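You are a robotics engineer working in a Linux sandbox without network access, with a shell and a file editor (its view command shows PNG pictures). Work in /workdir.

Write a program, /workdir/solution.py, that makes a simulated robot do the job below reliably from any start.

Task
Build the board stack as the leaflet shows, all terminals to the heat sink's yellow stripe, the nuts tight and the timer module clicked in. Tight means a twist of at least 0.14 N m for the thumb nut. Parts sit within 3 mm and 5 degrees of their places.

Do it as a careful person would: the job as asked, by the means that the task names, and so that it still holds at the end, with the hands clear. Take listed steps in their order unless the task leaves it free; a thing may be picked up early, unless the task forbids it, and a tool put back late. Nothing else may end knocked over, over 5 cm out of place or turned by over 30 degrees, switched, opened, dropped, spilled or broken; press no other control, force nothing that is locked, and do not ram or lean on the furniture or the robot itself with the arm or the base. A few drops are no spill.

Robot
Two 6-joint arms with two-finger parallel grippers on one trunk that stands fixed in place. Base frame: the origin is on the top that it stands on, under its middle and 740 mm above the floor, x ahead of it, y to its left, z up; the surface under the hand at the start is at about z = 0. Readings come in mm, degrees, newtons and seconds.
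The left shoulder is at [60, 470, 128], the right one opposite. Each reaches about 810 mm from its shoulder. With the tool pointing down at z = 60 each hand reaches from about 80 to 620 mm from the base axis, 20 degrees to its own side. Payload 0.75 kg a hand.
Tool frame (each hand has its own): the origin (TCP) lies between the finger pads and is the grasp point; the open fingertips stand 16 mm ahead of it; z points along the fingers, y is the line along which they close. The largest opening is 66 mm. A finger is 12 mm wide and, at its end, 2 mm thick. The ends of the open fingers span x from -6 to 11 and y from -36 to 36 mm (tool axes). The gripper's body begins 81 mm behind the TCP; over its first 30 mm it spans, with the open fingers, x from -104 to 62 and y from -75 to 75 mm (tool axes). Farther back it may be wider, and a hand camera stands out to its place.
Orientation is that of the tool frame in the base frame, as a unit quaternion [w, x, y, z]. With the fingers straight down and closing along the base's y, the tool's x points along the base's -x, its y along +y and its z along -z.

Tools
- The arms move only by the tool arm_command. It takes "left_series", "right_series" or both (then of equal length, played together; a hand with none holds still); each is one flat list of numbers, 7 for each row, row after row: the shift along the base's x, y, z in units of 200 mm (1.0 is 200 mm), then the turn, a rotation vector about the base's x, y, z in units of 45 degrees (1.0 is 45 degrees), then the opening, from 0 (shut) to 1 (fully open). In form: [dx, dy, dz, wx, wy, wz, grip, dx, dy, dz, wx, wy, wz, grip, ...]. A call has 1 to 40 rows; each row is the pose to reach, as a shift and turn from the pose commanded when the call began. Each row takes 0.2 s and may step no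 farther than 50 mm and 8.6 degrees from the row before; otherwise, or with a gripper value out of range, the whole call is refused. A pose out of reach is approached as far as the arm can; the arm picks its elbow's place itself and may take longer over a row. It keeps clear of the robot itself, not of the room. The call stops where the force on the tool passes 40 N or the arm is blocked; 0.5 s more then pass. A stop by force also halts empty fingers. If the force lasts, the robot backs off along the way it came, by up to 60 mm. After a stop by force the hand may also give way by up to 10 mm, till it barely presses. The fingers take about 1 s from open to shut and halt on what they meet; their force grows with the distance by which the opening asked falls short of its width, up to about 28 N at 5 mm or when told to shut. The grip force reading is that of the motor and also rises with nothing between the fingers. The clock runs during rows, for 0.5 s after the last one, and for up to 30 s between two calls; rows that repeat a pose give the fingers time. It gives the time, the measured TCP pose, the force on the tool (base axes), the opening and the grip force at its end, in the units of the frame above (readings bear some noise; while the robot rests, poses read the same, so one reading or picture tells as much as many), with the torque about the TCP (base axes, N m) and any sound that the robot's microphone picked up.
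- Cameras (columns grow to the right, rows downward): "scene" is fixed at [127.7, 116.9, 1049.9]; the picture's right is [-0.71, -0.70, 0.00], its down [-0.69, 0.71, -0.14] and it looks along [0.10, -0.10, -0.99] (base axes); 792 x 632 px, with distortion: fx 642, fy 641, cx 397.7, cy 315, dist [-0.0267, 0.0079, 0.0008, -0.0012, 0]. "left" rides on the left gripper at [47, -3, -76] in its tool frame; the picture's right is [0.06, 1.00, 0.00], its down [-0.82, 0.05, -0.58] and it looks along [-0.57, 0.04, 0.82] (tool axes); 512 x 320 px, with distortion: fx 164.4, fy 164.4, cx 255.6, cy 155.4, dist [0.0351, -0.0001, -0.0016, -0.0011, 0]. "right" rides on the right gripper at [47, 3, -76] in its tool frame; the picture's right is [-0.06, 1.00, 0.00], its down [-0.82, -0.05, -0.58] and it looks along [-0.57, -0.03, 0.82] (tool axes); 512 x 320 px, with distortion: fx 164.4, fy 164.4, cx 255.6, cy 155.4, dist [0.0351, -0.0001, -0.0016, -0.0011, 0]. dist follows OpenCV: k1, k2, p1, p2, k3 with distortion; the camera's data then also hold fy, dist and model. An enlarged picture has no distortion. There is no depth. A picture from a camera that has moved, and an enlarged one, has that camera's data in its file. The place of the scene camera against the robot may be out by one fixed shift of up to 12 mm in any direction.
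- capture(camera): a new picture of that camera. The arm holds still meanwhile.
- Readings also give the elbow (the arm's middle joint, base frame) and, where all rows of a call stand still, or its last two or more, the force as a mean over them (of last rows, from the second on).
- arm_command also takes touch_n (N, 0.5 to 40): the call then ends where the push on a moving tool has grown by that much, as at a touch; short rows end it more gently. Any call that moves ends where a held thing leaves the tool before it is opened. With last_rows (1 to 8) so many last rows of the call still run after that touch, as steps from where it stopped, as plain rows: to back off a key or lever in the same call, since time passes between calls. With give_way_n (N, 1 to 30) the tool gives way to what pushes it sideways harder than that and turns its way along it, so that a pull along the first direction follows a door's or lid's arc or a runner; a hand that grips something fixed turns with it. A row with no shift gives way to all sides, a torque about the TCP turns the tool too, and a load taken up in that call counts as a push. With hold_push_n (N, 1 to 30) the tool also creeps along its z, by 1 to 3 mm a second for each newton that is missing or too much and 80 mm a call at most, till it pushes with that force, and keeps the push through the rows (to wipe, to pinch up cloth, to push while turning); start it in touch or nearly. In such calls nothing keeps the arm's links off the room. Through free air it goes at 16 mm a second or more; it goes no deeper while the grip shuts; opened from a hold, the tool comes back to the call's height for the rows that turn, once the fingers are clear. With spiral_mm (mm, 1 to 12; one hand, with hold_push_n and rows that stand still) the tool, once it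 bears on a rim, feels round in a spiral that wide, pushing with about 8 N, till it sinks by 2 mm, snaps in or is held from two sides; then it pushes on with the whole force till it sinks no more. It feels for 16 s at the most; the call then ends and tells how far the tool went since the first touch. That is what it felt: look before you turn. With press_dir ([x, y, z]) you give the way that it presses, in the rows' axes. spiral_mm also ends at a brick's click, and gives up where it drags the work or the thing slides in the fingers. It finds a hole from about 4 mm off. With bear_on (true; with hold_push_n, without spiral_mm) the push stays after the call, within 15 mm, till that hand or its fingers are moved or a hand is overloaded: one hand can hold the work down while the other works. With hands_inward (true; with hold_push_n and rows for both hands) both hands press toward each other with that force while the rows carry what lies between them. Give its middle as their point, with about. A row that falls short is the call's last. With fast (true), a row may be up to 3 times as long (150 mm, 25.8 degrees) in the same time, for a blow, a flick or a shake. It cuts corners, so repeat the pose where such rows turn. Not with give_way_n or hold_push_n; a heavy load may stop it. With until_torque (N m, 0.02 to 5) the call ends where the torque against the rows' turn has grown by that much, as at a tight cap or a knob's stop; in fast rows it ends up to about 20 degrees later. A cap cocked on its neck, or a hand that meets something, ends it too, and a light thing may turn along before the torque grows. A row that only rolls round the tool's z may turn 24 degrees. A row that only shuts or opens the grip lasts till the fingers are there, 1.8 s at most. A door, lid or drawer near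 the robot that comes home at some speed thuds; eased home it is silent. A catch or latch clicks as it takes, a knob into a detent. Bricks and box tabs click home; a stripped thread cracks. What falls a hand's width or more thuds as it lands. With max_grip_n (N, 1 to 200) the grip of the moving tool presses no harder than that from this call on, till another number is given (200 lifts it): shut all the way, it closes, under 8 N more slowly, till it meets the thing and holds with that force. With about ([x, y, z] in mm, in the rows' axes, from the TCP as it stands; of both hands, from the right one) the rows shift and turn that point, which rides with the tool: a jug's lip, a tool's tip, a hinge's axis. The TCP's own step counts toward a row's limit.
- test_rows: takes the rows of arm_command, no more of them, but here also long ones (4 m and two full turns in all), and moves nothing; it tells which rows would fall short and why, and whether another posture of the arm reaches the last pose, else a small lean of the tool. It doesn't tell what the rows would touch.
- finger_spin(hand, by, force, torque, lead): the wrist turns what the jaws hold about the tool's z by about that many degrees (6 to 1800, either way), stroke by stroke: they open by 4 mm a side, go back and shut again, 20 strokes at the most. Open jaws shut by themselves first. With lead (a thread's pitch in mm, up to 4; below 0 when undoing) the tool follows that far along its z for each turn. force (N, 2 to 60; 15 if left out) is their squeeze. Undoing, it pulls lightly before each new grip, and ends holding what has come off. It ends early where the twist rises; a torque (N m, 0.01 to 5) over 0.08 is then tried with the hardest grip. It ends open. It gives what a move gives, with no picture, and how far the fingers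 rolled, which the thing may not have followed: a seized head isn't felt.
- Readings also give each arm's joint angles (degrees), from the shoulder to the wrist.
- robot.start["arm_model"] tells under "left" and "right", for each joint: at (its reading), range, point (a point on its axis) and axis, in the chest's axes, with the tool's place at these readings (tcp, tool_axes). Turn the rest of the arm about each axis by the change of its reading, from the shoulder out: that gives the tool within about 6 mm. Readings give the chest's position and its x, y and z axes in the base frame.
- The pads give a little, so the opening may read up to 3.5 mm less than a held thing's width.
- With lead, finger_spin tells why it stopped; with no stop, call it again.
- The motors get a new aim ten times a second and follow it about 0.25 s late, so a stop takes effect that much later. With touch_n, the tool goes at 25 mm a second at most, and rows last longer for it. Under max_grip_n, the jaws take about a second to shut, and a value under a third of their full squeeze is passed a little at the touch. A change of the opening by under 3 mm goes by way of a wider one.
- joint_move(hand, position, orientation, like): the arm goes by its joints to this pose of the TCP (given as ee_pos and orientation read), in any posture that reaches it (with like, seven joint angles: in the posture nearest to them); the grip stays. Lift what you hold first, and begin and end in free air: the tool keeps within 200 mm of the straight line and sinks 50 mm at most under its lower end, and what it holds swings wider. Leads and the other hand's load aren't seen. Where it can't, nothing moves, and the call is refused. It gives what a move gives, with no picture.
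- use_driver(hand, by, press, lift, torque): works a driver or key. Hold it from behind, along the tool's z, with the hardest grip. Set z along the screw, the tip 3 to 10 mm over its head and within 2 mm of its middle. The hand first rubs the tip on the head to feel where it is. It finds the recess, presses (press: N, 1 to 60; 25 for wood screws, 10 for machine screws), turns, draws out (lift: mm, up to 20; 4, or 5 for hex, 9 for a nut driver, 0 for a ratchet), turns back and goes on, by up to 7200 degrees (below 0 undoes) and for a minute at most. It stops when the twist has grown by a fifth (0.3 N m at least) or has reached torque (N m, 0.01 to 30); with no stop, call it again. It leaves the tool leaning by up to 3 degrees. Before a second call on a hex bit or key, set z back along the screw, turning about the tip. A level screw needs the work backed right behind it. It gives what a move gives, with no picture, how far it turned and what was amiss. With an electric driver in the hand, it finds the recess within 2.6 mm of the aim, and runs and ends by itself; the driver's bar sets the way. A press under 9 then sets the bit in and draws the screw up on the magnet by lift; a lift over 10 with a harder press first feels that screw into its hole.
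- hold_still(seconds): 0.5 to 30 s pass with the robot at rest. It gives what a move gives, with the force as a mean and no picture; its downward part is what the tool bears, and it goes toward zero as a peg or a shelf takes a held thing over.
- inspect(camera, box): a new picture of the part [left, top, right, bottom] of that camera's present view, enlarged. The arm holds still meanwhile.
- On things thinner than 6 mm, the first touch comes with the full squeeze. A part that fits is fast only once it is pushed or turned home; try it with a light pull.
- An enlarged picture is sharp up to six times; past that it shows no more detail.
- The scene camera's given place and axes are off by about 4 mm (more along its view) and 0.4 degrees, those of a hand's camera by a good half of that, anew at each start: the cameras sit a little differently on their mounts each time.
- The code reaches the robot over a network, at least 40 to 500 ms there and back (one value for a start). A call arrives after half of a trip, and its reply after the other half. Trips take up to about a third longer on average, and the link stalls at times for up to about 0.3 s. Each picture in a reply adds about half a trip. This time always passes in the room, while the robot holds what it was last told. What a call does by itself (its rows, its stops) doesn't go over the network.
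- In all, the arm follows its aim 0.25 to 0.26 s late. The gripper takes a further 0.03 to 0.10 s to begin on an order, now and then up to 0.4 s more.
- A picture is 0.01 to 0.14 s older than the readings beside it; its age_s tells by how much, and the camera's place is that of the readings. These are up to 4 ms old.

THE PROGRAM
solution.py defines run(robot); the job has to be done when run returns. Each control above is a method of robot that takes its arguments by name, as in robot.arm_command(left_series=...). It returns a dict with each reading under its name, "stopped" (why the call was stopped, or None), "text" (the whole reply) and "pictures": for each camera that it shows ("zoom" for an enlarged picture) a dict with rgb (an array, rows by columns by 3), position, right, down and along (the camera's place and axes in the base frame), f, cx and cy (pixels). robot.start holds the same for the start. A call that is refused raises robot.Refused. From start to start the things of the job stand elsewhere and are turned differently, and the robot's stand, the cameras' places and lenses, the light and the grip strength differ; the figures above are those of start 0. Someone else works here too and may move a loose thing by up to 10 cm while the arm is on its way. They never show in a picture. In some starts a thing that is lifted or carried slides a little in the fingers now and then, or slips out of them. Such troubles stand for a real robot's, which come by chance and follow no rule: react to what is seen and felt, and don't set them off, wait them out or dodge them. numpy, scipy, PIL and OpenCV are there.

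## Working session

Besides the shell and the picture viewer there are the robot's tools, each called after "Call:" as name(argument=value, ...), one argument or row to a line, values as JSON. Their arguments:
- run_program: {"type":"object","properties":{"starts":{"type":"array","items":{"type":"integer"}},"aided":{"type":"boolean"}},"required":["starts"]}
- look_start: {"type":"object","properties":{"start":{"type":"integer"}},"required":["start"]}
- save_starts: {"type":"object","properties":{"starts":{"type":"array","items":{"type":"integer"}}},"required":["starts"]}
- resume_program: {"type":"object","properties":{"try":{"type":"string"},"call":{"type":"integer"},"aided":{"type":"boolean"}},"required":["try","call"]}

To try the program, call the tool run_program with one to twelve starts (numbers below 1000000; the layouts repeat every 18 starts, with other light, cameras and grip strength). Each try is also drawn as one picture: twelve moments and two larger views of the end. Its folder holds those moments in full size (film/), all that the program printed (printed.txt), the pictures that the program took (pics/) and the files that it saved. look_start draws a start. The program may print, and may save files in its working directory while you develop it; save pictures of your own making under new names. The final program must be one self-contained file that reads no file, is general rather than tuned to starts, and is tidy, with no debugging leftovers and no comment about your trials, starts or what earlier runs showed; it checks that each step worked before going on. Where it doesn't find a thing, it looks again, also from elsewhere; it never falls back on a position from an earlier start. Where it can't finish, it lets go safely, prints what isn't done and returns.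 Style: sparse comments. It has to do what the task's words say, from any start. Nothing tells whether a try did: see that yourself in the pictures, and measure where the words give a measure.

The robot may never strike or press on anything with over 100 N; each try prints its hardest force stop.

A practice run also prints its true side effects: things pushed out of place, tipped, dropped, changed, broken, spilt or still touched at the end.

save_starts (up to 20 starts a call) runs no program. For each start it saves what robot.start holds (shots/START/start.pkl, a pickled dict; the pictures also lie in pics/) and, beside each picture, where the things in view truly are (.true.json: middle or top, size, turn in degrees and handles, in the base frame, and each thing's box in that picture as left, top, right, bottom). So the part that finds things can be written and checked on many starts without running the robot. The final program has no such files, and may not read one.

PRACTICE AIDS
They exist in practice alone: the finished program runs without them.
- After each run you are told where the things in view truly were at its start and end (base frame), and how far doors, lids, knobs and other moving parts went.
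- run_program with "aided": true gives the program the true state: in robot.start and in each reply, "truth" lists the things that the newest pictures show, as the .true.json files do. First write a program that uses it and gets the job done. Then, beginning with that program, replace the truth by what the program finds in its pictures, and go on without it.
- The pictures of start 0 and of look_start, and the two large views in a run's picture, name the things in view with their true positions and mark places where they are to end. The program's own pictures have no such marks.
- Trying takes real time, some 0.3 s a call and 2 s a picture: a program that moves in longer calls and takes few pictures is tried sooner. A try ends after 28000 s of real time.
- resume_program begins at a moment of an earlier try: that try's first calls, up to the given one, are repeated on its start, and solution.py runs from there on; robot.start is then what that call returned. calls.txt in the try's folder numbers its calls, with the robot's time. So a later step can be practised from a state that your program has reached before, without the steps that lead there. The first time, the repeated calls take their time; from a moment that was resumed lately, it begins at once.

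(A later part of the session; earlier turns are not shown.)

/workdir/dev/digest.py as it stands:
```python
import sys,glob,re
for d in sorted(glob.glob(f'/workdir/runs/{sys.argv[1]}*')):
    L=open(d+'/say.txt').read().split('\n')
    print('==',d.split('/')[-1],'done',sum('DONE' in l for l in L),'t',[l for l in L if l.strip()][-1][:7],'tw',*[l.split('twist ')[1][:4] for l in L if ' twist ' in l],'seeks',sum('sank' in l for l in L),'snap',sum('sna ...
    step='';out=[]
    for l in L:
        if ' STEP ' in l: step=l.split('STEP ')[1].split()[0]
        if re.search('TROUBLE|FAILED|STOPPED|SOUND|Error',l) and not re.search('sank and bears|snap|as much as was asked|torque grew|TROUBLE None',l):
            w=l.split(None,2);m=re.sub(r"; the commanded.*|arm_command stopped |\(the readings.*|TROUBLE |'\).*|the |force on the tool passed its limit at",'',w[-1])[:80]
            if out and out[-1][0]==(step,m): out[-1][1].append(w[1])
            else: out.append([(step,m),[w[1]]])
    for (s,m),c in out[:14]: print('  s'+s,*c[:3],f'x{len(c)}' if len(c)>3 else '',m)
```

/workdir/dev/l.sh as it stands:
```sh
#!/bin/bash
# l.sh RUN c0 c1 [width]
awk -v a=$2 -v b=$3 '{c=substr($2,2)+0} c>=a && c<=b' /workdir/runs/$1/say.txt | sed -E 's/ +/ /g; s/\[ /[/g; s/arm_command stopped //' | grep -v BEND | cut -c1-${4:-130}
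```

Call:
run_program(
  starts=[50,56,61,62,63,64,65,66,67,68,69,70],
  aided=true,
)

```text
start 50: the program ran to its end; ended at 1264 s after 714 calls; force stops 0; side effects: none; picture: runs/033_start50/film.png
truly, at the start (base frame, mm): stacking board middle [331.0, 346.0, 21.0], turned -31.0 degrees; stacking board middle [30.0, 287.0, 18.0], turned -32.0 degrees; stacking board middle [195.0, 320.0, 23.0], turned -94.0 degrees; spacer middle [298.0, -74.0, 18.0], turned 72.0 degrees; spacer middle [108.0, -60.0, 12.0], turned 157.0 degrees; spacer middle [80.0, 28.0, 12.0], turned 142.0 degrees; spacer middle [377.0, -85.0, 12.0], turned 146.0 degrees; spacer middle [397.0, -135.0, 12.0], turned -158.0 degrees; spacer middle [138.0, -249.0, 12.0], turned 55.0 degrees; spacer middle [253.0, -126.0, 18.0], turned 61.0 degrees; spacer middle [328.0, -111.0, 18.0], turned 48.0 degrees; thumb nut middle [260.0, 224.0, 7.0], turned -52.0 degrees; thumb nut middle [160.0, -307.0, 7.0], turned 149.0 degrees; thumb nut middle [107.0, -156.0, 7.0], turned 70.0 degrees; thumb nut middle [380.0, 1.0, 7.0], turned -21.0 degrees; timer module middle [164.0, 93.0, 14.0], turned -176.0 degrees
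truly, at the end (base frame, mm): stacking board middle [258.0, 90.0, 41.0], turned -90.0 degrees; stacking board middle [258.0, 91.0, 67.0], turned -91.0 degrees; stacking board middle [258.0, 90.0, 94.0], turned -91.0 degrees; spacer middle [235.0, 27.0, 46.0], turned 94.0 degrees; spacer middle [236.0, 153.0, 46.0], turned 171.0 degrees; spacer middle [236.0, 28.0, 73.0], turned 168.0 degrees; spacer middle [279.0, 27.0, 73.0], turned -145.0 degrees; spacer middle [236.0, 154.0, 73.0], turned 107.0 degrees; spacer middle [280.0, 27.0, 46.0], turned 73.0 degrees; thumb nut middle [281.0, 153.0, 94.0], turned 7.0 degrees; thumb nut middle [236.0, 27.0, 94.0], turned 119.0 degrees; thumb nut middle [280.0, 27.0, 94.0], turned 156.0 degrees; thumb nut middle [237.0, 153.0, 94.0], turned -21.0 degrees; timer module middle [270.0, 89.0, 102.0], turned -91.0 degrees; board rest middle [195.0, 320.0, 7.0], turned -94.0 degrees; magnifying glass middle [548.0, -400.0, 9.0], turned -65.0 degrees

start 56: the program ran to its end; ended at 1274 s after 648 calls; force stops 0; side effects: none; picture: runs/033_start56/film.png
truly, at the start (base frame, mm): stacking board middle [140.0, 253.0, 18.0], turned 15.0 degrees; stacking board middle [172.0, 89.0, 9.0], turned -179.0 degrees; stacking board middle [325.0, 349.0, 18.0], turned -37.0 degrees; spacer middle [447.0, -83.0, 12.0], turned 163.0 degrees; spacer middle [216.0, -215.0, 12.0], turned -119.0 degrees; spacer middle [258.0, -234.0, 12.0], turned 130.0 degrees; spacer middle [422.0, -225.0, 18.0], turned 23.0 degrees; spacer middle [242.0, -165.0, 12.0], turned -156.0 degrees; spacer middle [456.0, -379.0, 6.0], turned -11.0 degrees; spacer middle [500.0, -244.0, 6.0], turned 86.0 degrees; spacer middle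 [446.0, -24.0, 12.0], turned -158.0 degrees; thumb nut middle [444.0, 15.0, 7.0], turned -139.0 degrees; thumb nut middle [344.0, 132.0, 7.0], turned 75.0 degrees; thumb nut middle [308.0, -420.0, 7.0], turned -3.0 degrees; thumb nut middle [270.0, -73.0, 7.0], turned 61.0 degrees; timer module middle [116.0, -220.0, 14.0], turned -11.0 degrees
truly, at the end (base frame, mm): stacking board middle [358.0, -11.0, 41.0], turned -90.0 degrees; stacking board middle [358.0, -10.0, 67.0], turned -90.0 degrees; stacking board middle [358.0, -10.0, 94.0], turned -90.0 degrees; spacer middle [336.0, 52.0, 46.0], turned -56.0 degrees; spacer middle [380.0, -74.0, 46.0], turned 145.0 degrees; spacer middle [380.0, 52.0, 73.0], turned 81.0 degrees; spacer middle [336.0, -73.0, 46.0], turned -9.0 degrees; spacer middle [336.0, 52.0, 73.0], turned -53.0 degrees; spacer middle [336.0, -73.0, 73.0], turned -143.0 degrees; thumb nut middle [335.0, -73.0, 94.0], turned -84.0 degrees; thumb nut middle [380.0, 52.0, 94.0], turned 177.0 degrees; thumb nut middle [379.0, -74.0, 94.0], turned 141.0 degrees; thumb nut middle [336.0, 53.0, 94.0], turned 21.0 degrees; timer module middle [370.0, -10.0, 102.0], turned -90.0 degrees; peg plate middle [411.0, -267.0, 7.0], turned -96.0 degrees; board rest middle [288.0, 258.0, 7.0], turned -82.0 degrees

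start 61: the program ran to its end; ended at 1194 s after 649 calls; force stops 0; side effects: none; picture: runs/033_start61/film.png
truly, at the start (base frame, mm): stacking board middle [286.0, 247.0, 23.0], turned 131.0 degrees; stacking board middle [124.0, 197.0, 17.0], turned 97.0 degrees; stacking board middle [368.0, 88.0, 9.0], turned -90.0 degrees; spacer middle [367.0, -216.0, 12.0], turned -14.0 degrees; spacer middle [223.0, -198.0, 18.0], turned -151.0 degrees; spacer middle [192.0, -237.0, 18.0], turned -99.0 degrees; spacer middle [124.0, -24.0, 12.0], turned 149.0 degrees; spacer middle [362.0, -75.0, 12.0], turned -66.0 degrees; spacer middle [15.0, -273.0, 12.0], turned -108.0 degrees; spacer middle [446.0, -258.0, 12.0], turned -46.0 degrees; spacer middle [87.0, -98.0, 12.0], turned 66.0 degrees; thumb nut middle [359.0, -131.0, 7.0], turned -52.0 degrees; thumb nut middle [250.0, -118.0, 13.0], turned -147.0 degrees; thumb nut middle [165.0, -75.0, 7.0], turned 155.0 degrees; thumb nut middle [56.0, -49.0, 7.0], turned -98.0 degrees; timer module middle [367.0, -261.0, 14.0], turned 135.0 degrees
truly, at the end (base frame, mm): stacking board middle [259.0, 41.0, 41.0], turned -90.0 degrees; stacking board middle [259.0, 41.0, 67.0], turned -90.0 degrees; stacking board middle [258.0, 42.0, 94.0], turned -90.0 degrees; spacer middle [236.0, -22.0, 46.0], turned 11.0 degrees; spacer middle [280.0, 104.0, 73.0], turned -8.0 degrees; spacer middle [236.0, 104.0, 73.0], turned -40.0 degrees; spacer middle [236.0, -22.0, 73.0], turned -53.0 degrees; spacer middle [280.0, -22.0, 46.0], turned -4.0 degrees; spacer middle [236.0, 104.0, 46.0], turned 96.0 degrees; thumb nut middle [280.0, -22.0, 94.0], turned 60.0 degrees; thumb nut middle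 [236.0, -22.0, 94.0], turned -25.0 degrees; thumb nut middle [236.0, 104.0, 94.0], turned 144.0 degrees; thumb nut middle [280.0, 104.0, 94.0], turned 14.0 degrees; timer module middle [270.0, 41.0, 102.0], turned -90.0 degrees; board rest middle [261.0, 280.0, 7.0], turned -99.0 degrees; peg plate middle [261.0, -210.0, 7.0], turned -90.0 degrees

start 62: the program ran to its end; ended at 1361 s after 637 calls; force stops 0; side effects: none; picture: runs/033_start62/film.png
truly, at the start (base frame, mm): stacking board middle [430.0, 252.0, 16.0], turned 30.0 degrees; stacking board middle [155.0, 310.0, 21.0], turned 109.0 degrees; stacking board middle [263.0, 260.0, 23.0], turned -92.0 degrees; spacer middle [452.0, -55.0, 12.0], turned -155.0 degrees; spacer middle [229.0, 50.0, 12.0], turned -25.0 degrees; spacer middle [249.0, -385.0, 18.0], turned -38.0 degrees; spacer middle [92.0, -107.0, 12.0], turned -175.0 degrees; spacer middle [320.0, -403.0, 18.0], turned -135.0 degrees; spacer middle [197.0, -18.0, 12.0], turned 111.0 degrees; spacer middle [213.0, -213.0, 12.0], turned -65.0 degrees; spacer middle [428.0, -23.0, 12.0], turned -158.0 degrees; thumb nut middle [184.0, -76.0, 7.0], turned 106.0 degrees; thumb nut middle [432.0, -99.0, 7.0], turned 95.0 degrees; thumb nut middle [281.0, -183.0, 7.0], turned -16.0 degrees; thumb nut middle [163.0, -372.0, 7.0], turned -6.0 degrees; timer module middle [205.0, -440.0, 14.0], turned 127.0 degrees
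truly, at the end (base frame, mm): stacking board middle [308.0, -59.0, 41.0], turned -90.0 degrees; stacking board middle [308.0, -60.0, 67.0], turned -90.0 degrees; stacking board middle [308.0, -60.0, 94.0], turned -90.0 degrees; spacer middle [330.0, -123.0, 73.0], turned -157.0 degrees; spacer middle [330.0, 3.0, 46.0], turned -37.0 degrees; spacer middle [286.0, 3.0, 73.0], turned 157.0 degrees; spacer middle [329.0, -123.0, 46.0], turned -100.0 degrees; spacer middle [287.0, 3.0, 46.0], turned 112.0 degrees; spacer middle [286.0, -122.0, 46.0], turned -80.0 degrees; spacer middle [286.0, -123.0, 73.0], turned -159.0 degrees; thumb nut middle [287.0, 3.0, 94.0], turned -158.0 degrees; thumb nut middle [286.0, -123.0, 94.0], turned -150.0 degrees; thumb nut middle [331.0, 3.0, 94.0], turned 92.0 degrees; thumb nut middle [330.0, -123.0, 94.0], turned 110.0 degrees; timer module middle [320.0, -61.0, 102.0], turned -91.0 degrees; peg plate middle [312.0, -316.0, 7.0], turned -91.0 degrees

start 63: the program ran to its end; ended at 1508 s after 702 calls; force stops 0; side effects: none; picture: runs/033_start63/film.png
truly, at the start (base frame, mm): stacking board middle [447.0, 313.0, 16.0], turned -100.0 degrees; stacking board middle [124.0, 309.0, 17.0], turned -177.0 degrees; stacking board middle [277.0, 288.0, 23.0], turned 77.0 degrees; spacer middle [385.0, 103.0, 6.0], turned -180.0 degrees; spacer middle [218.0, 17.0, 12.0], turned -160.0 degrees; spacer middle [487.0, -327.0, 12.0], turned -136.0 degrees; spacer middle [469.0, -140.0, 12.0], turned 30.0 degrees; spacer middle [175.0, -227.0, 12.0], turned 30.0 degrees; spacer middle [239.0, -34.0, 12.0], turned -100.0 degrees; spacer middle [477.0, -32.0, 12.0], turned 90.0 degrees; spacer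 middle [399.0, -135.0, 12.0], turned 161.0 degrees; thumb nut middle [231.0, -388.0, 7.0], turned -118.0 degrees; thumb nut middle [497.0, -95.0, 7.0], turned -135.0 degrees; thumb nut middle [430.0, 5.0, 7.0], turned -150.0 degrees; thumb nut middle [172.0, -181.0, 7.0], turned -13.0 degrees; timer module middle [169.0, 25.0, 14.0], turned 175.0 degrees
truly, at the end (base frame, mm): stacking board middle [359.0, -10.0, 41.0], turned -90.0 degrees; stacking board middle [358.0, -10.0, 67.0], turned -90.0 degrees; stacking board middle [358.0, -9.0, 94.0], turned -90.0 degrees; spacer middle [337.0, 53.0, 46.0], turned 52.0 degrees; spacer middle [337.0, -71.0, 73.0], turned -112.0 degrees; spacer middle [336.0, 54.0, 73.0], turned 43.0 degrees; spacer middle [381.0, -71.0, 73.0], turned 15.0 degrees; spacer middle [381.0, -72.0, 46.0], turned -112.0 degrees; spacer middle [380.0, 54.0, 73.0], turned 105.0 degrees; spacer middle [337.0, -72.0, 46.0], turned -180.0 degrees; thumb nut middle [337.0, 54.0, 94.0], turned 47.0 degrees; thumb nut middle [337.0, -72.0, 94.0], turned -163.0 degrees; thumb nut middle [381.0, 54.0, 94.0], turned -148.0 degrees; thumb nut middle [381.0, -72.0, 94.0], turned 74.0 degrees; timer module middle [370.0, -8.0, 102.0], turned -90.0 degrees; board rest middle [284.0, 279.0, 7.0], turned -102.0 degrees

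start 64: the program ran to its end; ended at 1076 s after 613 calls; force stops 0; side effects: none; picture: runs/033_start64/film.png
truly, at the start (base frame, mm): stacking board middle [397.0, 383.0, 19.0], turned 29.0 degrees; stacking board middle [124.0, 262.0, 17.0], turned -149.0 degrees; stacking board middle [299.0, 289.0, 23.0], turned -73.0 degrees; spacer middle [263.0, -254.0, 12.0], turned -91.0 degrees; spacer middle [263.0, -53.0, 12.0], turned -69.0 degrees; spacer middle [476.0, -313.0, 12.0], turned 74.0 degrees; spacer middle [116.0, -116.0, 12.0], turned 128.0 degrees; spacer middle [379.0, 115.0, 12.0], turned -26.0 degrees; spacer middle [386.0, 170.0, 12.0], turned 59.0 degrees; spacer middle [268.0, -393.0, 12.0], turned 149.0 degrees; spacer middle [108.0, -291.0, 12.0], turned -67.0 degrees; thumb nut middle [183.0, -129.0, 7.0], turned 86.0 degrees; thumb nut middle [453.0, -48.0, 7.0], turned -118.0 degrees; thumb nut middle [164.0, -290.0, 7.0], turned -125.0 degrees; thumb nut middle [484.0, -429.0, 7.0], turned -37.0 degrees; timer module middle [157.0, -12.0, 14.0], turned 128.0 degrees
truly, at the end (base frame, mm): stacking board middle [358.0, -10.0, 41.0], turned -90.0 degrees; stacking board middle [359.0, -9.0, 67.0], turned -90.0 degrees; stacking board middle [358.0, -9.0, 94.0], turned -90.0 degrees; spacer middle [336.0, 54.0, 73.0], turned -55.0 degrees; spacer middle [337.0, -72.0, 46.0], turned -84.0 degrees; spacer middle [337.0, 53.0, 46.0], turned -25.0 degrees; spacer middle [380.0, 54.0, 46.0], turned 17.0 degrees; spacer middle [336.0, -72.0, 73.0], turned -83.0 degrees; thumb nut middle [337.0, 54.0, 94.0], turned -163.0 degrees; thumb nut middle [337.0, -72.0, 94.0], turned -155.0 degrees; thumb nut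 middle [381.0, -72.0, 94.0], turned -37.0 degrees; thumb nut middle [381.0, 54.0, 94.0], turned 149.0 degrees; timer module middle [370.0, -9.0, 102.0], turned -91.0 degrees; board rest middle [299.0, 289.0, 7.0], turned -73.0 degrees; peg plate middle [361.0, -260.0, 7.0], turned -90.0 degrees; notebook middle [618.0, 470.0, 7.0], turned -96.0 degrees

start 65: the program ran to its end; ended at 1254 s after 660 calls; force stops 0; side effects: none; picture: runs/033_start65/film.png
truly, at the start (base frame, mm): stacking board middle [472.0, 370.0, 9.0], turned 165.0 degrees; stacking board middle [183.0, 230.0, 18.0], turned -22.0 degrees; stacking board middle [410.0, 183.0, 9.0], turned 17.0 degrees; spacer middle [460.0, 11.0, 12.0], turned -92.0 degrees; spacer middle [520.0, -298.0, 12.0], turned 71.0 degrees; spacer middle [486.0, -304.0, 12.0], turned -170.0 degrees; spacer middle [188.0, -218.0, 12.0], turned 152.0 degrees; spacer middle [467.0, -87.0, 12.0], turned -160.0 degrees; spacer middle [495.0, -118.0, 12.0], turned -160.0 degrees; spacer middle [163.0, -339.0, 12.0], turned -32.0 degrees; spacer middle [463.0, -232.0, 12.0], turned 133.0 degrees; thumb nut middle [261.0, -225.0, 7.0], turned 14.0 degrees; thumb nut middle [477.0, -24.0, 7.0], turned -164.0 degrees; thumb nut middle [192.0, -284.0, 7.0], turned -34.0 degrees; thumb nut middle [183.0, -149.0, 7.0], turned -90.0 degrees; timer module middle [427.0, -45.0, 14.0], turned -125.0 degrees
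truly, at the end (base frame, mm): stacking board middle [359.0, -10.0, 41.0], turned -90.0 degrees; stacking board middle [358.0, -9.0, 67.0], turned -90.0 degrees; stacking board middle [358.0, -9.0, 94.0], turned -90.0 degrees; spacer middle [381.0, 54.0, 46.0], turned -137.0 degrees; spacer middle [337.0, 54.0, 73.0], turned 122.0 degrees; spacer middle [337.0, 54.0, 46.0], turned -126.0 degrees; spacer middle [336.0, -72.0, 46.0], turned 137.0 degrees; spacer middle [336.0, -72.0, 73.0], turned -143.0 degrees; spacer middle [381.0, -72.0, 46.0], turned 166.0 degrees; thumb nut middle [381.0, 54.0, 94.0], turned 44.0 degrees; thumb nut middle [337.0, -72.0, 94.0], turned -62.0 degrees; thumb nut middle [337.0, 54.0, 94.0], turned 125.0 degrees; thumb nut middle [381.0, -72.0, 94.0], turned -2.0 degrees; timer module middle [370.0, -9.0, 102.0], turned -90.0 degrees; board rest middle [353.0, 277.0, 7.0], turned -89.0 degrees; peg plate middle [361.0, -260.0, 7.0], turned -90.0 degrees

start 66: the program ran to its end; ended at 1082 s after 595 calls; force stops 0; side effects: none; picture: runs/033_start66/film.png
truly, at the start (base frame, mm): stacking board middle [298.0, 345.0, 19.0], turned -106.0 degrees; stacking board middle [6.0, 241.0, 16.0], turned 151.0 degrees; stacking board middle [206.0, 274.0, 23.0], turned -93.0 degrees; spacer middle [382.0, -45.0, 12.0], turned -132.0 degrees; spacer middle [352.0, 137.0, 12.0], turned -53.0 degrees; spacer middle [126.0, 30.0, 12.0], turned -12.0 degrees; spacer middle [146.0, -240.0, 12.0], turned 52.0 degrees; spacer middle [387.0, 30.0, 12.0], turned -103.0 degrees; spacer middle [278.0, -201.0, 18.0], turned -143.0 degrees; spacer middle [324.0, -237.0, 18.0], turned 3.0 degrees; spacer middle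 [376.0, -182.0, 12.0], turned -132.0 degrees; thumb nut middle [151.0, -171.0, 7.0], turned 40.0 degrees; thumb nut middle [12.0, -148.0, 7.0], turned 146.0 degrees; thumb nut middle [72.0, -299.0, 7.0], turned 177.0 degrees; thumb nut middle [286.0, -439.0, 7.0], turned 57.0 degrees; timer module middle [375.0, -224.0, 14.0], turned -103.0 degrees
truly, at the end (base frame, mm): stacking board middle [259.0, -11.0, 41.0], turned -90.0 degrees; stacking board middle [259.0, -11.0, 67.0], turned -90.0 degrees; stacking board middle [258.0, -10.0, 94.0], turned -90.0 degrees; spacer middle [236.0, -74.0, 73.0], turned -122.0 degrees; spacer middle [280.0, 52.0, 46.0], turned -68.0 degrees; spacer middle [236.0, 53.0, 46.0], turned -2.0 degrees; spacer middle [280.0, -74.0, 73.0], turned 37.0 degrees; spacer middle [281.0, 52.0, 73.0], turned -117.0 degrees; spacer middle [237.0, 53.0, 73.0], turned -119.0 degrees; spacer middle [236.0, -74.0, 46.0], turned 33.0 degrees; spacer middle [280.0, -74.0, 46.0], turned -116.0 degrees; thumb nut middle [237.0, 53.0, 94.0], turned 139.0 degrees; thumb nut middle [236.0, -73.0, 94.0], turned -177.0 degrees; thumb nut middle [280.0, -74.0, 94.0], turned -106.0 degrees; thumb nut middle [281.0, 52.0, 94.0], turned -106.0 degrees; timer module middle [270.0, -10.0, 102.0], turned -91.0 degrees

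start 67: the program ran to its end; ended at 1127 s after 631 calls; force stops 1, the hardest at 42 N; side effects: none; picture: runs/033_start67/film.png
truly, at the start (base frame, mm): stacking board middle [266.0, 337.0, 23.0], turned -4.0 degrees; stacking board middle [48.0, 310.0, 23.0], turned -70.0 degrees; stacking board middle [150.0, 285.0, 23.0], turned -83.0 degrees; spacer middle [227.0, -128.0, 6.0], turned 6.0 degrees; spacer middle [224.0, -300.0, 18.0], turned 75.0 degrees; spacer middle [382.0, -158.0, 12.0], turned 29.0 degrees; spacer middle [282.0, -204.0, 18.0], turned 88.0 degrees; spacer middle [285.0, 148.0, 12.0], turned 168.0 degrees; spacer middle [164.0, -114.0, 12.0], turned 71.0 degrees; spacer middle [371.0, -369.0, 12.0], turned -81.0 degrees; spacer middle [394.0, 19.0, 12.0], turned -134.0 degrees; thumb nut middle [74.0, -356.0, 7.0], turned -133.0 degrees; thumb nut middle [139.0, -78.0, 7.0], turned -84.0 degrees; thumb nut middle [59.0, -138.0, 7.0], turned -94.0 degrees; thumb nut middle [353.0, -7.0, 7.0], turned -93.0 degrees; timer module middle [444.0, -367.0, 14.0], turned 11.0 degrees
truly, at the end (base frame, mm): stacking board middle [259.0, -9.0, 41.0], turned -90.0 degrees; stacking board middle [259.0, -9.0, 67.0], turned -90.0 degrees; stacking board middle [258.0, -9.0, 94.0], turned -90.0 degrees; spacer middle [280.0, 53.0, 73.0], turned 112.0 degrees; spacer middle [236.0, -72.0, 73.0], turned 43.0 degrees; spacer middle [237.0, -72.0, 46.0], turned 100.0 degrees; spacer middle [280.0, 53.0, 46.0], turned 168.0 degrees; spacer middle [236.0, 53.0, 73.0], turned 67.0 degrees; spacer middle [281.0, -72.0, 46.0], turned -39.0 degrees; spacer middle [237.0, 53.0, 46.0], turned -152.0 degrees; thumb nut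 middle [281.0, -73.0, 94.0], turned -55.0 degrees; thumb nut middle [281.0, 53.0, 94.0], turned -119.0 degrees; thumb nut middle [237.0, -73.0, 94.0], turned 127.0 degrees; thumb nut middle [237.0, 53.0, 94.0], turned -143.0 degrees; timer module middle [270.0, -9.0, 102.0], turned -91.0 degrees; peg plate middle [248.0, -267.0, 7.0], turned -92.0 degrees

start 68: the program ran to its end; ended at 1078 s after 603 calls; force stops 0; side effects: none; picture: runs/033_start68/film.png
truly, at the start (base frame, mm): stacking board middle [331.0, 346.0, 21.0], turned -30.0 degrees; stacking board middle [30.0, 287.0, 18.0], turned -32.0 degrees; stacking board middle [195.0, 320.0, 23.0], turned -94.0 degrees; spacer middle [298.0, -74.0, 18.0], turned 72.0 degrees; spacer middle [108.0, -60.0, 12.0], turned 157.0 degrees; spacer middle [80.0, 28.0, 12.0], turned 142.0 degrees; spacer middle [377.0, -85.0, 12.0], turned 146.0 degrees; spacer middle [397.0, -135.0, 12.0], turned -158.0 degrees; spacer middle [138.0, -249.0, 12.0], turned 55.0 degrees; spacer middle [253.0, -126.0, 18.0], turned 62.0 degrees; spacer middle [328.0, -111.0, 18.0], turned 48.0 degrees; thumb nut middle [260.0, 224.0, 7.0], turned -52.0 degrees; thumb nut middle [160.0, -307.0, 7.0], turned 149.0 degrees; thumb nut middle [107.0, -156.0, 7.0], turned 70.0 degrees; thumb nut middle [380.0, 1.0, 7.0], turned -21.0 degrees; timer module middle [164.0, 93.0, 14.0], turned -176.0 degrees
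truly, at the end (base frame, mm): stacking board middle [258.0, 90.0, 41.0], turned -90.0 degrees; stacking board middle [257.0, 90.0, 67.0], turned -90.0 degrees; stacking board middle [257.0, 90.0, 94.0], turned -90.0 degrees; spacer middle [279.0, 28.0, 73.0], turned 80.0 degrees; spacer middle [236.0, 153.0, 46.0], turned 172.0 degrees; spacer middle [236.0, 28.0, 73.0], turned 162.0 degrees; spacer middle [280.0, 27.0, 46.0], turned -113.0 degrees; spacer middle [236.0, 153.0, 73.0], turned 111.0 degrees; spacer middle [280.0, 153.0, 73.0], turned 76.0 degrees; spacer middle [236.0, 27.0, 46.0], turned 65.0 degrees; thumb nut middle [280.0, 153.0, 94.0], turned 38.0 degrees; thumb nut middle [235.0, 27.0, 94.0], turned -90.0 degrees; thumb nut middle [279.0, 27.0, 94.0], turned 156.0 degrees; thumb nut middle [236.0, 153.0, 94.0], turned -80.0 degrees; timer module middle [269.0, 90.0, 102.0], turned -91.0 degrees; board rest middle [195.0, 320.0, 7.0], turned -94.0 degrees

start 69: the program ran to its end; ended at 1194 s after 662 calls; force stops 0; side effects: none; picture: runs/033_start69/film.png
truly, at the start (base frame, mm): stacking board middle [370.0, 250.0, 23.0], turned 62.0 degrees; stacking board middle [93.0, 301.0, 17.0], turned 10.0 degrees; stacking board middle [254.0, 234.0, 19.0], turned -118.0 degrees; spacer middle [422.0, 55.0, 12.0], turned 111.0 degrees; spacer middle [337.0, -90.0, 12.0], turned -135.0 degrees; spacer middle [425.0, -309.0, 12.0], turned 23.0 degrees; spacer middle [218.0, 42.0, 12.0], turned -169.0 degrees; spacer middle [436.0, -139.0, 12.0], turned -149.0 degrees; spacer middle [395.0, 120.0, 12.0], turned 21.0 degrees; spacer middle [428.0, -341.0, 12.0], turned -26.0 degrees; spacer middle [228.0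, -56.0, 12.0], turned 149.0 degrees; thumb nut middle [476.0, -302.0, 7.0], turned 151.0 degrees; thumb nut middle [215.0, 93.0, 7.0], turned 161.0 degrees; thumb nut middle [438.0, -184.0, 7.0], turned 169.0 degrees; thumb nut middle [530.0, -183.0, 7.0], turned 41.0 degrees; timer module middle [402.0, -37.0, 14.0], turned 76.0 degrees
truly, at the end (base frame, mm): stacking board middle [307.0, 39.0, 41.0], turned -90.0 degrees; stacking board middle [308.0, 40.0, 67.0], turned -90.0 degrees; stacking board middle [307.0, 40.0, 94.0], turned -90.0 degrees; spacer middle [329.0, 103.0, 73.0], turned 82.0 degrees; spacer middle [286.0, -23.0, 46.0], turned -120.0 degrees; spacer middle [286.0, -23.0, 73.0], turned 66.0 degrees; spacer middle [285.0, 102.0, 73.0], turned -165.0 degrees; spacer middle [285.0, 102.0, 46.0], turned 22.0 degrees; spacer middle [330.0, -23.0, 46.0], turned 133.0 degrees; thumb nut middle [286.0, 103.0, 94.0], turned -27.0 degrees; thumb nut middle [330.0, 102.0, 94.0], turned -83.0 degrees; thumb nut middle [329.0, -24.0, 94.0], turned -67.0 degrees; thumb nut middle [285.0, -23.0, 94.0], turned 120.0 degrees; timer module middle [319.0, 40.0, 102.0], turned -90.0 degrees; board rest middle [281.0, 313.0, 7.0], turned -105.0 degrees; peg plate middle [311.0, -210.0, 7.0], turned -90.0 degrees

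start 70: the program ran to its end; ended at 1309 s after 598 calls; force stops 0; side effects: none; picture: runs/033_start70/film.png
truly, at the start (base frame, mm): stacking board middle [430.0, 363.0, 9.0], turned -53.0 degrees; stacking board middle [266.0, 388.0, 17.0], turned -28.0 degrees; stacking board middle [84.0, 235.0, 9.0], turned 73.0 degrees; spacer middle [107.0, -33.0, 12.0], turned -49.0 degrees; spacer middle [373.0, 56.0, 12.0], turned -12.0 degrees; spacer middle [374.0, -190.0, 12.0], turned -69.0 degrees; spacer middle [35.0, -102.0, 12.0], turned -24.0 degrees; spacer middle [254.0, 186.0, 12.0], turned -121.0 degrees; spacer middle [160.0, 48.0, 12.0], turned -105.0 degrees; spacer middle [332.0, -336.0, 12.0], turned -3.0 degrees; spacer middle [63.0, -195.0, 12.0], turned -24.0 degrees; thumb nut middle [223.0, -72.0, 7.0], turned -11.0 degrees; thumb nut middle [311.0, -302.0, 13.0], turned 108.0 degrees; thumb nut middle [285.0, -146.0, 13.0], turned -34.0 degrees; thumb nut middle [149.0, 1.0, 7.0], turned -4.0 degrees; timer module middle [144.0, -114.0, 14.0], turned -62.0 degrees
truly, at the end (base frame, mm): stacking board middle [259.0, 41.0, 41.0], turned -90.0 degrees; stacking board middle [259.0, 41.0, 67.0], turned -90.0 degrees; stacking board middle [258.0, 41.0, 94.0], turned -90.0 degrees; spacer middle [236.0, -22.0, 46.0], turned -64.0 degrees; spacer middle [281.0, 104.0, 73.0], turned -11.0 degrees; spacer middle [281.0, -22.0, 46.0], turned -53.0 degrees; spacer middle [236.0, 104.0, 73.0], turned -7.0 degrees; spacer middle [280.0, 104.0, 46.0], turned -121.0 degrees; spacer middle [236.0, 104.0, 46.0], turned -103.0 degrees; spacer middle [237.0, -22.0, 73.0], turned 42.0 degrees; spacer middle [280.0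, -22.0, 73.0], turned -53.0 degrees; thumb nut middle [237.0, 104.0, 94.0], turned -57.0 degrees; thumb nut middle [237.0, -22.0, 94.0], turned -168.0 degrees; thumb nut middle [281.0, -22.0, 94.0], turned 77.0 degrees; thumb nut middle [281.0, 104.0, 94.0], turned 119.0 degrees; timer module middle [270.0, 40.0, 102.0], turned -91.0 degrees
```

```bash
cd /workdir; cp -r src tmp/src_033; python3 dev/digest.py 033 | cut -c1-220; python3 tmp/ns.py 033 | tail -60; df -h /workdir | tail -1
```

```text
== 033_start50 done 16 t 1264.0  tw 0.21 0.20 0.18 0.20 seeks 4 snap 1
  s12 c410  Trouble('fingers did not get round thumb nut
== 033_start56 done 16 t 1274.1  tw 0.26 0.27 0.26 0.25 seeks 1 snap 1
  s5 c182  STOPPED short ["row 1 (row 1: arm can't take that pose from this posture; short 
  s7 c222  Mistake('spacer was not where it was expected
  s9 c280  Mistake('spacer was not where it was expected
  s10 c313  STOPPED in row 8 (left hand): held thing left tool
  s10 c313  Slip('blue board has fallen
== 033_start61 done 16 t 1194.1  tw 0.18 0.21 0.19 0.20 seeks 2 snap 1
  s5 c157  Mistake('green board was not where it was expected
  s5 c166  STOPPED in row 10 (left hand): held thing left tool
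  s5 c166  Slip('green board has fallen
== 033_start62 done 16 t 1360.9  tw 0.24 0.26 0.25 0.25 seeks 7 snap 1
  s8 c243  Mistake('spacer was not where it was expected
== 033_start63 done 16 t 1507.4  tw 0.20 0.18 0.20 0.19 seeks 2 snap 1
  s6 c178  Mistake('spacer was not where it was expected
== 033_start64 done 16 t 1075.6  tw 0.25 0.25 0.24 0.24 seeks 3 snap 1
  s0 c38  Mistake('tan board was not where it was expected
== 033_start65 done 16 t 1253.8  tw 0.24 0.27 0.25 0.25 seeks 5 snap 1
== 033_start66 done 16 t 1082.1  tw 0.25 0.24 0.26 0.24 seeks 3 snap 1
== 033_start67 done 16 t 1126.6  tw 0.26 0.24 0.26 0.26 seeks 2 snap 1
  s2 c82  Mistake('spacer was not where it was expected
  s6 c185  STOPPED in row 1 (right hand):  42 N 
  s8 c229 c231 c235 x4 Mistake('spacer was not where it was expected
== 033_start68 done 16 t 1077.6  tw 0.25 0.24 0.25 0.26 seeks 2 snap 1
  s3 c102 c107  Mistake('spacer was not where it was expected
== 033_start69 done 16 t 1194.4  tw 0.25 0.24 0.24 0.27 seeks 2 snap 1
  s6 c185 c194  Mistake('spacer was not where it was expected
== 033_start70 done 16 t 1309.1  tw 0.24 0.25 0.26 0.27 seeks 2 snap 1
  s9 c248  Mistake('spacer was not where it was expected
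033/50 c328 el85 pp[-2.8  0.2] s[-1.8 -0.1 -1.2] [-3.8  0.2  0. ] R
033/50 c339 el85 pp[-1.3 -0.1] s[0.2 0.4 -0.1] [-0.8 -0.5 0.8] R [0.2 0.1 1.8] cf[0.1 0.3]
033/50 c429 el90 pp[-0.5 0.9] s[0.8 0.6 1.] [-0.2 0.6 1.1] R [1. 0.4 1.7] cf[0.5 0.3]
033/50 c502 el32 pp[-1.5 -0.2] s[ 0.3 -0.1 -1.4] [-0.3 -2.4  0.3] R
033/50 c514 el33 pp[-1.6 -0.2] s[0.7 -0. -1.1] [-1.2 -0.6 1.3] R [-0.6 -0.5 2.] cf[-0.8 -0.3]
033/50 c623 el40 pp[-0.8 0.5] s[-1.3 -0.2 -2.9] [-1.3 0. 1.3] R [-0.2 0.1 2.4] cf[0.1 -0.2]
033/56 c355 el38 pp[-0.3 0.9] s[0.3 0.1 1.5] [0. 0.5 0.9] R [0.2 0.7 1.8] cf[0.5 0.7]
033/56 c420 el50 pp[0.5 0.3] s[0. -0.5 0.1] [0.7 -0.2 1.2] R [1.2 0.1 1.6] cf[1.1 0.2]
033/56 c497 el48 pp[-0.4 0.6] s[-0.2 -0.1 -0.5] [0.3 -0.3 1.3] R [0.8 -0.3 2.1] cf[0.7 0.1]
033/56 c578 el58 pp[0.1 0.9] s[-0.3 0.3 1.5] [-0.2 0.6 1.2] R [0.6 0.6 1.9] cf[0.4 0.6]
033/61 c348 el75 pp[-0.3 -0.1] s[-0.6 0.5 -0.8] [0.3 -0.2 1.] R [0.6 -0.1 1.7] cf[0.6 0.2]
033/61 c420 el80 pp[-0.4 0.6] s[-0.2 -0. 0.4] [-0.4 0.1 1.2] R [0.2 0.2 1.9] cf[0.2 0.2]
033/61 c495 el52 pp[0.1 -0.3] s[-0.2 -0.3 0.9] [0.1 -0.3 1.3] R [0.2 0.2 1.7] cf[-0.2 0.4]
033/61 c567 el58 pp[-0.9 0.2] s[-0.2 0.5 2.9] [-0.8 0.2 1.3] R [-0.4 0.2 2.2] cf[-0.3 0.5]
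033/62 c330 el33 pp[0.3 0.5] s[2.8 0.3 2.9] [ 2.8  0.8 -0.2] R
033/62 c341 el32 pp[0.2 0.7] s[1.4 0.2 0.2] [0.3 0.7 1.] R [0.5 0.3 1.7] cf[0.9 0.5]
033/62 c403 el39 pp[-1.  -0.1] s[-0.1 -0.3  2.7] [ 1.8  0.9 -0.2] R
033/62 c416 el39 pp[-0.9 -0.] s[1.9 0.1 -2.7] [0.4 0.3 0.6] R [0. 0.1 1.8] cf[-0.5 0.2]
033/62 c482 el71 pp[-1.3 -0.] s[-0.3 0.4 -0.4] [-0.3 -0.2 1.1] R [0. 0.2 2.1] cf[0. -0.]
033/62 c549 el78 pp[-0.7 0.] s[-1.5 0.3 -1.4] [-0.5 0.5 1.3] R [0.3 -0.1 2.2] cf[0.7 -0.]
033/63 c379 el39 pp[-0.6 0.5] s[-0.5 -0.3 -1.7] [-0.6 0.1 1.2] R [0.1 -0. 1.9] cf[-0. 0.1]
033/63 c472 el50 pp[-0. 0.2] s[-0.1 -0.1 2.3] [0.2 -0.4 1.] R [0. -0.6 2.3] cf[0.2 -0.2]
033/63 c550 el49 pp[-0.8 -0.5] s[-0.1 0. 2.] [-0.5 -0.7 1.] R [0.1 -0.7 1.9] cf[-0.1 -0.7]
033/63 c622 el60 pp[-1. -0.3] s[-1.2 0. 0.] [-1.2 -0.3 1.1] R [-1.1 -0.5 2.2] cf[-0.9 -0.3]
033/64 c323 el39 pp[0.5 -0.] s[-0.8 -0.5 -3.7] [1.1 -0. 0.7] R [1. 0.5 1.7] cf[0.9 0.3]
033/64 c409 el49 pp[-0.5 0.8] s[1. -0.2 3.7] [0.1 0.5 0.7] R [0.4 0.5 1.8] cf[0.6 0.5]
033/64 c477 el47 pp[-1.3 0.4] s[0.2 -0.6 -0.2] [-1.2 0.3 0.9] R [-0.7 0.2 1.7] cf[-0.7 -0.]
033/64 c541 el58 pp[-1. 0.8] s[0.6 -0.3 -1.7] [-0.9 0.4 1.1] R [-0. 0.5 1.7] cf[-0.2 0.5]
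033/65 c341 el34 pp[0.6 0.5] s[0.1 -0.3 1.8] [0.7 0.2 0.8] R [1. 0.3 1.4] cf[1.2 0.4]
033/65 c428 el47 pp[-0.6 1.] s[0.2 0.1 4.5] [-0.6 0.6 1.3] R [-0.4 0.6 1.8] cf[0. 0.4]
033/65 c490 el47 pp[-1.3 0.2] s[-0.5 -0.5 -1.2] [-1.3 -0.1 1.3] R [-0.9 -0.3 2.1] cf[-1. 0.2]
033/65 c572 el57 pp[-1.2 -0.2] s[0.1 -0.2 1.1] [-1.3 -0.2 1.3] R [-0.8 -0.3 2.] cf[-0.7 -0.]
033/66 c319 el62 pp[0.6 -0.4] s[0.1 -0.1 -0.6] [1. -0.3 1.] R [1.3 0.1 1.9] cf[1.2 0.2]
033/66 c388 el34 pp[-0.6 -0.8] s[-0.7 -0.2 0.2] [-0.7 -0.5 1.2] R [-0.2 -0.7 1.5] cf[-0.4 -0.6]
033/66 c460 el67 pp[-1.4 0.2] s[-0.5 0.1 0.5] [-1.1 0.2 1.] R [-0.5 -0.2 2.] cf[-0.3 0.1]
033/66 c525 el73 pp[-0.6 0.6] s[-0.4 -0.2 -1.2] [-1.1 0.4 0.7] R [0.2 -0. 1.7] cf[0. 0.4]
033/67 c328 el63 pp[-0.5 -0.8] s[-0.2 0.7 -0.1] [0.5 -0.2 1.] R [0.9 -0.7 1.8] cf[0.6 -0.4]
033/67 c404 el67 pp[-0.2 0.5] s[0.6 -0.5 2.5] [0.4 0.1 1.2] R [0.6 -0.5 2.1] cf[0.5 -0.5]
033/67 c480 el68 pp[-0.9 0.4] s[1.3 0.9 -1.] [-0.5 0.2 0.9] R [-0.2 0.4 1.6] cf[-0. 0.4]
033/67 c565 el74 pp[-0. 0.3] s[-0.9 -0.2 0.7] [0.5 -0. 1.] R [0.5 0.3 2.3] cf[0.7 0.4]
033/68 c319 el85 pp[-0.7 -0.5] s[-1. 0.2 -0.5] [-0.9 -0.6 0.8] R [0.7 -0.4 1.7] cf[0.7 -0.7]
033/68 c382 el91 pp[0. 0.1] s[0.1 0.2 2.4] [0.4 -0.2 0.8] R [0.5 0.2 2.1] cf[0.4 0.2]
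033/68 c455 el32 pp[-1.6 0.1] s[0.5 -0.1 1.4] [-0.6 0.1 1.4] R [-0.8 -0.2 1.7] cf[-0.8 -0.3]
033/68 c520 el39 pp[-0.8  0.3] s[ 0.5 -0.   0.5] [ 0.9  0.2 -0.8] R
033/68 c531 el38 pp[0. 0.5] s[0.4 0.3 -3.3] [-0.2 0.5 1.3] R [0.3 -0.2 1.8] cf[0.2 -0.]
033/69 c359 el68 pp[-0.4 0.3] s[-0.3 0.1 0.3] [0.1 0.3 0.9] R [0.1 -0.2 2.1] cf[-0.3 -0.1]
033/69 c437 el75 pp[-0.8 0.4] s[-0.7 0.6 0.] [-0.6 -0.2 0.9] R [-0.1 -0.3 2.2] cf[-0.1 -0.2]
033/69 c507 el41 pp[-1. 1.] s[0.2 0.5 0.6] [-0.5 0.2 1.1] R [-0.2 -0. 1.9] cf[-0.1 0.1]
033/69 c574 el51 pp[-0.4 1.1] s[0.2 -0.1 1.] [-0.7 0.7 1.3] R [-0.9 0.4 2.4] cf[-0.4 0.9]
033/70 c336 el75 pp[-0.1 0.] s[-0.2 0.3 0.] [0.1 0.2 1.] R [1.2 0.5 1.8] cf[1.1 0.7]
033/70 c401 el81 pp[-0.2 1.] s[-1. 0.5 -0.5] [-0.2 0.7 0.9] R [0.5 0.7 1.8] cf[0.4 0.6]
033/70 c466 el52 pp[-1.6 0.7] s[0.2 0.2 1.9] [-1.4 0.8 1.3] R [-1. 0.6 2.1] cf[-0.9 0.6]
033/70 c532 el59 pp[-1.2 0.6] s[-0.4 0.6 -0.3] [-1.2 0.6 1.] R [-0.1 0.5 1.8] cf[-0.1 0.5]
/dev/vda        252G   12G   70G  15% /
```

```bash
cd /workdir && dev/l.sh 033_start67 168 192 150; echo; dev/l.sh 033_start56 172 186 150; echo; dev/l.sh 033_start56 303 318 150; echo;  dev/l.sh 033_start61 158 170 150; echo; dev/l.sh 033_start50 398 412 150
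```

```text
 239.4 c169 sink 0.85 111 off [0.52 0.11 0.39 0.21 -0.18 0.11] res [-0.09 0.21 -0.27 -0.18 0.13 -0.09]
 239.4 c169 DONE 5 green board
 239.4 c169 STEP 6 spacer (-63, 22, 72.4)
 242.1 c170 move left [304. 418. 210.] [-1.28 -0.21 2.19 -0.15 -0.46 -0.22]
 242.1 c171 SCENE
 242.1 c171 saw blu[148. 288.] tim[435. -360.] thu[61. -345.] thu[127. -68.] spa[569. -521.] spa[207. -113.]
 242.1 c171 plan spacer [207. -113. 14.] right 2.28 leans 10 10 [268. 63. 88.]
 246.6 c173 grip 66.00 -> 66.40 0.10
 246.6 c173 move right [206. -117. 84.] [-1.08 2.26 -1.69 0.01 0.26 0.44]
 246.6 c174 saw spa[213. -122.] spa[150. -103.]
 246.6 c174 fit_part spacer 0.88 72 [214.6 -118. 4.9] yaw 96.0 tilt 89.7 TRUTH spacer [227.0, -128.0, 6.0] yaw 6.0 tilt 90
 246.6 c174 examined [214.6 -118. 4.9] yaw 96.0 tilt 89.7 TRUTH spacer [227.0, -128.0, 6.0] yaw 6.0 tilt 90
 246.6 c174 plan spacer [215. -118. 5.] right 7.78 leans 45 45 [268. 57. 85.]
 249.1 c175 grip 28.00 -> 28.10 0.20
 252.7 c176 move right [216. -131. 40.] [-0.46 -0.3 -2.27 -0.22 -0.12 0.49]
 255.1 c177 settle [-0.2 0.7 -1.4 -0. -0.1 -0. ] elbow 128
 255.1 c178 saw spa[215. -118.]
 255.1 c178 examined [214.9 -117.7 5.2] yaw 95.9 tilt 89.7 0.90/74 TRUTH spacer [227.0, -128.0, 6.0] yaw 6.0 tilt 90
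 256.7 c179 glide [5.2 6.7 18. 2.5 -3.5 1.2] F [4.4, 7.2, 30.1] gap 28.10
 266.3 c183 settle [1.5 0.5 2.7 0.4 -0.7 0.3] elbow 129
 267.3 c184 grip 0.00 -> 10.60 29.80
 268.0 c185 STOPPED in row 1 (right hand): the force on the tool passed its limit at 42 N (the readings are from after the stop); the commanded pose i
 268.0 c185 glide [0.1 0.3 -114.1 0. -0.2 0. ] F [-0.6, -0.8, 0.6] gap 10.60
 274.8 c186 move right [268. 57. 151.] [0.04 0.46 -4.81 -0.5 0.15 -0.3 ]
 274.8 c187 held [0.57 -0.05 17.37] tilt 135.82 z 132.92 0.92/58 0.92/58 0.92/58 0.44/26 0.62/37
 279.9 c189 settle [-1.2 -0.7 -1. 0. 0.2 0.2] elbow 83
 281.5 c190 glide [-0.8 -0.7 -4.2 -0.4 0.3 -0. ] F [1.2, 3.0, 3.7] gap 10.60
 283.4 c191 glide [-0.1 0.1 -1.3 -0.2 0.1 -0.4] F [-1.6, -1.5, 8.9] gap 10.60
 283.4 c192 held [0.62 -0.06 17.25] tilt 136.09 z 72.09 0.73/37 0.73/37 0.71/36 0.47/23 0.48/22 

 281.9 c172 saw gre[167. 64.]
 281.9 c172 examined [166.9 63.9 1.3] yaw -179.0 tilt 0.1 1.00/262 TRUTH stacking board [172.0, 89.0, 9.0] yaw -179.0 tilt 0
 283.9 c173 glide [0.4 0.6 -2. 0.2 -0.1 -0.1] F [0.1, -1.7, 3.3] gap 65.80
 285.8 c174 grip 0.00 -> 49.20 33.20
 287.5 c175 glide [0.9 0. -2.2 0.2 -0.2 -0.3] F [0.3, 0.6, -4.6] gap 49.20
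 291.2 c176 move left [351. -29. 148.] [0.53 1.13 0.55 0.04 -0.34 -0.31]
 291.2 c177 held [-0.3 -2.16 18.9 ] tilt 20.16 z 130.51 0.98/202 0.97/201 0.98/202 0.33/80 0.48/
 294.2 c178 settle [0.1 0.8 2.6 -0.2 -0.1 -0.2] elbow 55
 296.1 c179 glide [-0.2 -0.3 1.6 -0.4 -0.2 0.2] F [0.7, -0.5, 0.5] gap 49.20
 297.5 c180 STOPPED in row 2 (left hand): the force on the tool changed by as much as was asked; the commanded pose now lies on the row's line, as far
 297.5 c180 glide [-0.6 0.7 26.7 -0.4 0.1 0.1] F [-3.4, 5.8, -3.2] gap 49.20
 319.0 c182 STOPPED short ["row 1 (row 1: the arm can't take that pose from this posture; short by 0.0 mm and 3.0 degrees)"]
 319.0 c182 grip 61.20 -> 61.40 0.10
 320.5 c183 glide [12.4 11.4 -18. 0.4 0.4 -0.2] F [-0.5, 1.0, -3.2] gap 61.40
 321.8 c184 glide [1.7 1.9 -8.3 0.5 0.5 0. ] F [-0.1, 0.5, -2.7] gap 61.40
 321.8 c185 confirmed [0.99 1.63 -0.71 -0.13 0.12 -0. ] 0.89/202

 503.1 c303 move left [314. 321. 103.] [0.05 1.28 -2.96 0.04 0.09 0.44]
 503.1 c304 saw blu[324. 320.]
 503.1 c304 fit_part blue board 0.89 236 [320.8 322.8 11.3] yaw -36.7 tilt 7.8 TRUTH stacking board [325.0, 349.0, 18.0] yaw -37.0 tilt 8
 503.1 c304 examined [320.8 322.8 11.3] yaw -36.7 tilt 7.8 TRUTH stacking board [325.0, 349.0, 18.0] yaw -37.0 tilt 8
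 503.1 c304 plan blue board [321. 323. 11.] left 3.69 leans 16 10 [351. -36. 106.]
 505.4 c305 move left [319. 327. 57.] [0.91 1.72 -2.46 0.03 -0.14 0.67]
 508.1 c306 settle [1.1 2.2 -2.2 0.2 -0.2 0.4] elbow 126
 508.1 c307 saw blu[321. 323.]
 508.1 c307 examined [320.4 322.8 10.3] yaw -36.7 tilt 7.8 0.94/221 TRUTH stacking board [325.0, 349.0, 18.0] yaw -37.0 tilt 8
 510.0 c308 glide [0.1 1.5 -2.7 0. 0. 0.5] F [0.7, -0.2, 3.0] gap 66.20
 515.0 c310 settle [-1. 0.8 -1.7 -0. 0.2 -0.2] elbow 128
 516.8 c311 grip 0.00 -> 47.80 33.00
 518.5 c312 glide [0.5 0. 0. -0.1 -0.2 -0.2] F [0.9, 0.4, -5.0] gap 47.80
 520.9 c313 STOPPED in row 8 (left hand): the held thing left the tool; the commanded pose is now the measured one
 520.9 c313 TROUBLE Slip('the blue board has fallen') 
 523.7 c315 glide [-2.2 3.5 -0.4 0.2 0.1 0.2] F [1.3, -1.5, -2.9] gap 0.00
 525.8 c316 move left [304. 418. 210.] [-0.27 2.22 6.27 0.1 -1. 0.58]
 525.8 c317 SCENE
 525.8 c317 saw tim[116. -238.] thu[267. -97.] thu[305. -437.] spa[649. 415.] spa[267. -93.]
 525.8 c317 newcomers blue board [623. 1592.] [363. 1443.] [380. 1062.] [347. 360.] [-154. 165.] [-308. 79.]

 247.5 c158 move left [98. 125. 104.] [0.13 1.29 -0.6 0.38 0.08 0.09]
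 247.5 c159 saw gre[96. 128.]
 247.5 c159 fit_part green board 0.91 216 [93.9 127.5 1.5] yaw 89.7 tilt 0.4 TRUTH stacking board [85.0, 132.0, 9.0] yaw 90.0 tilt 0
 247.5 c159 examined [93.9 127.5 1.5] yaw 89.7 tilt 0.4 TRUTH stacking board [85.0, 132.0, 9.0] yaw 90.0 tilt 0
 247.5 c159 plan green board [94. 127. 2.] left 0.84 leans 0 0 [264. 37. 80.]
 249.5 c160 move left [95. 125. 49.] [0.77 0.24 -1.67 0.29 -0.13 0.19]
 251.9 c161 settle [0.2 0.4 0.4 -0.1 0.1 -0.1] elbow 106
 251.9 c162 saw gre[94. 127.]
 251.9 c162 examined [93.2 127.4 1. ] yaw 89.8 tilt 0.3 0.96/181 TRUTH stacking board [85.0, 132.0, 9.0] yaw 90.0 tilt 0
 254.0 c163 glide [-0.1 1.2 -2.3 0.4 0.1 0.1] F [0.3, -0.1, 2.6] gap 65.90
 255.8 c164 grip 0.00 -> 49.70 24.90
 257.4 c165 glide [-0.3 -1.3 -1.4 -0.1 -0.1 -0.1] F [-0.4, 0.5, -4.9] gap 49.70
 260.1 c166 STOPPED in row 10 (left hand): the held thing left the tool; the commanded pose is now the measured one
 260.1 c166 TROUBLE Slip('the green board has fallen') 
 262.8 c168 glide [-2. 0.8 -0.8 0.3 0.1 -0.3] F [1.0, -0.5, -3.0] gap 0.20
 265.3 c169 move left [304. 418. 210.] [-1.56 1.46 0.79 0.11 0.25 -0.7 ]
 265.3 c170 SCENE
 265.3 c170 saw gre[108. 116.] blu[372. 80.] tim[374. -267.] thu[367. -138.] thu[260. -126.] thu[172. -81.] thu[64. -54.] spa[370. -82.] spa[232. -206
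 265.3 c170 newcomers green board [110. 117.]

 665.3 c398 SCENE
 665.3 c398 saw tim[164. 96.] thu[377. 4.] thu[105. -152.]
 665.3 c398 plan thumb nut [377. 4. 9.] left 5.01 leans 0 0 [234. 152. 109.]
 670.4 c400 grip 66.00 -> 66.00 0.10
 670.4 c400 move left [375. 10. 79.] [-2.15 -2.3 1.6 -0.42 0.07 -0.12]
 670.4 c401 saw thu[379. 2.]
 670.4 c401 fit_part thumb nut 0.96 99 [378.7 0.6 8. ] yaw 0.0 tilt 0.0 TRUTH thumb nut [380.0, 1.0, 7.0] yaw -21.0 tilt 0
 670.4 c401 examined [378.7 0.6 8. ] yaw 0.0 tilt 0.0 TRUTH thumb nut [380.0, 1.0, 7.0] yaw -21.0 tilt 0
 670.4 c401 plan thumb nut [379. 1. 8.] left 4.58 leans 0 0 [234. 152. 109.]
 672.0 c402 grip 34.00 -> 34.00 0.10
 673.3 c403 move left [378. 3. 50.] [1.13 -0.36 2.72 -0.45 -0.33 0.09]
 675.7 c404 settle [-0.9 -2.2 1. -0.5 -0.2 0.2] elbow 33
 675.7 c405 saw thu[379. 1.]
 675.7 c405 examined [378.8 0.4 8.6] yaw 0.0 tilt 0.0 1.00/104 TRUTH thumb nut [380.0, 1.0, 7.0] yaw -21.0 tilt 0
 677.6 c406 glide [0.6 2.8 -0.3 0. -0.1 0. ] F [0.7, -1.1, 2.1] gap 34.00
 687.4 c410 settle [1.7 -1.7 5.7 -0.5 -0.3 0. ] elbow 35
 687.4 c410 TROUBLE Trouble('the fingers did not get round the thumb nut') 
 690.1 c412 grip 46.00 -> 45.70 0.00
```

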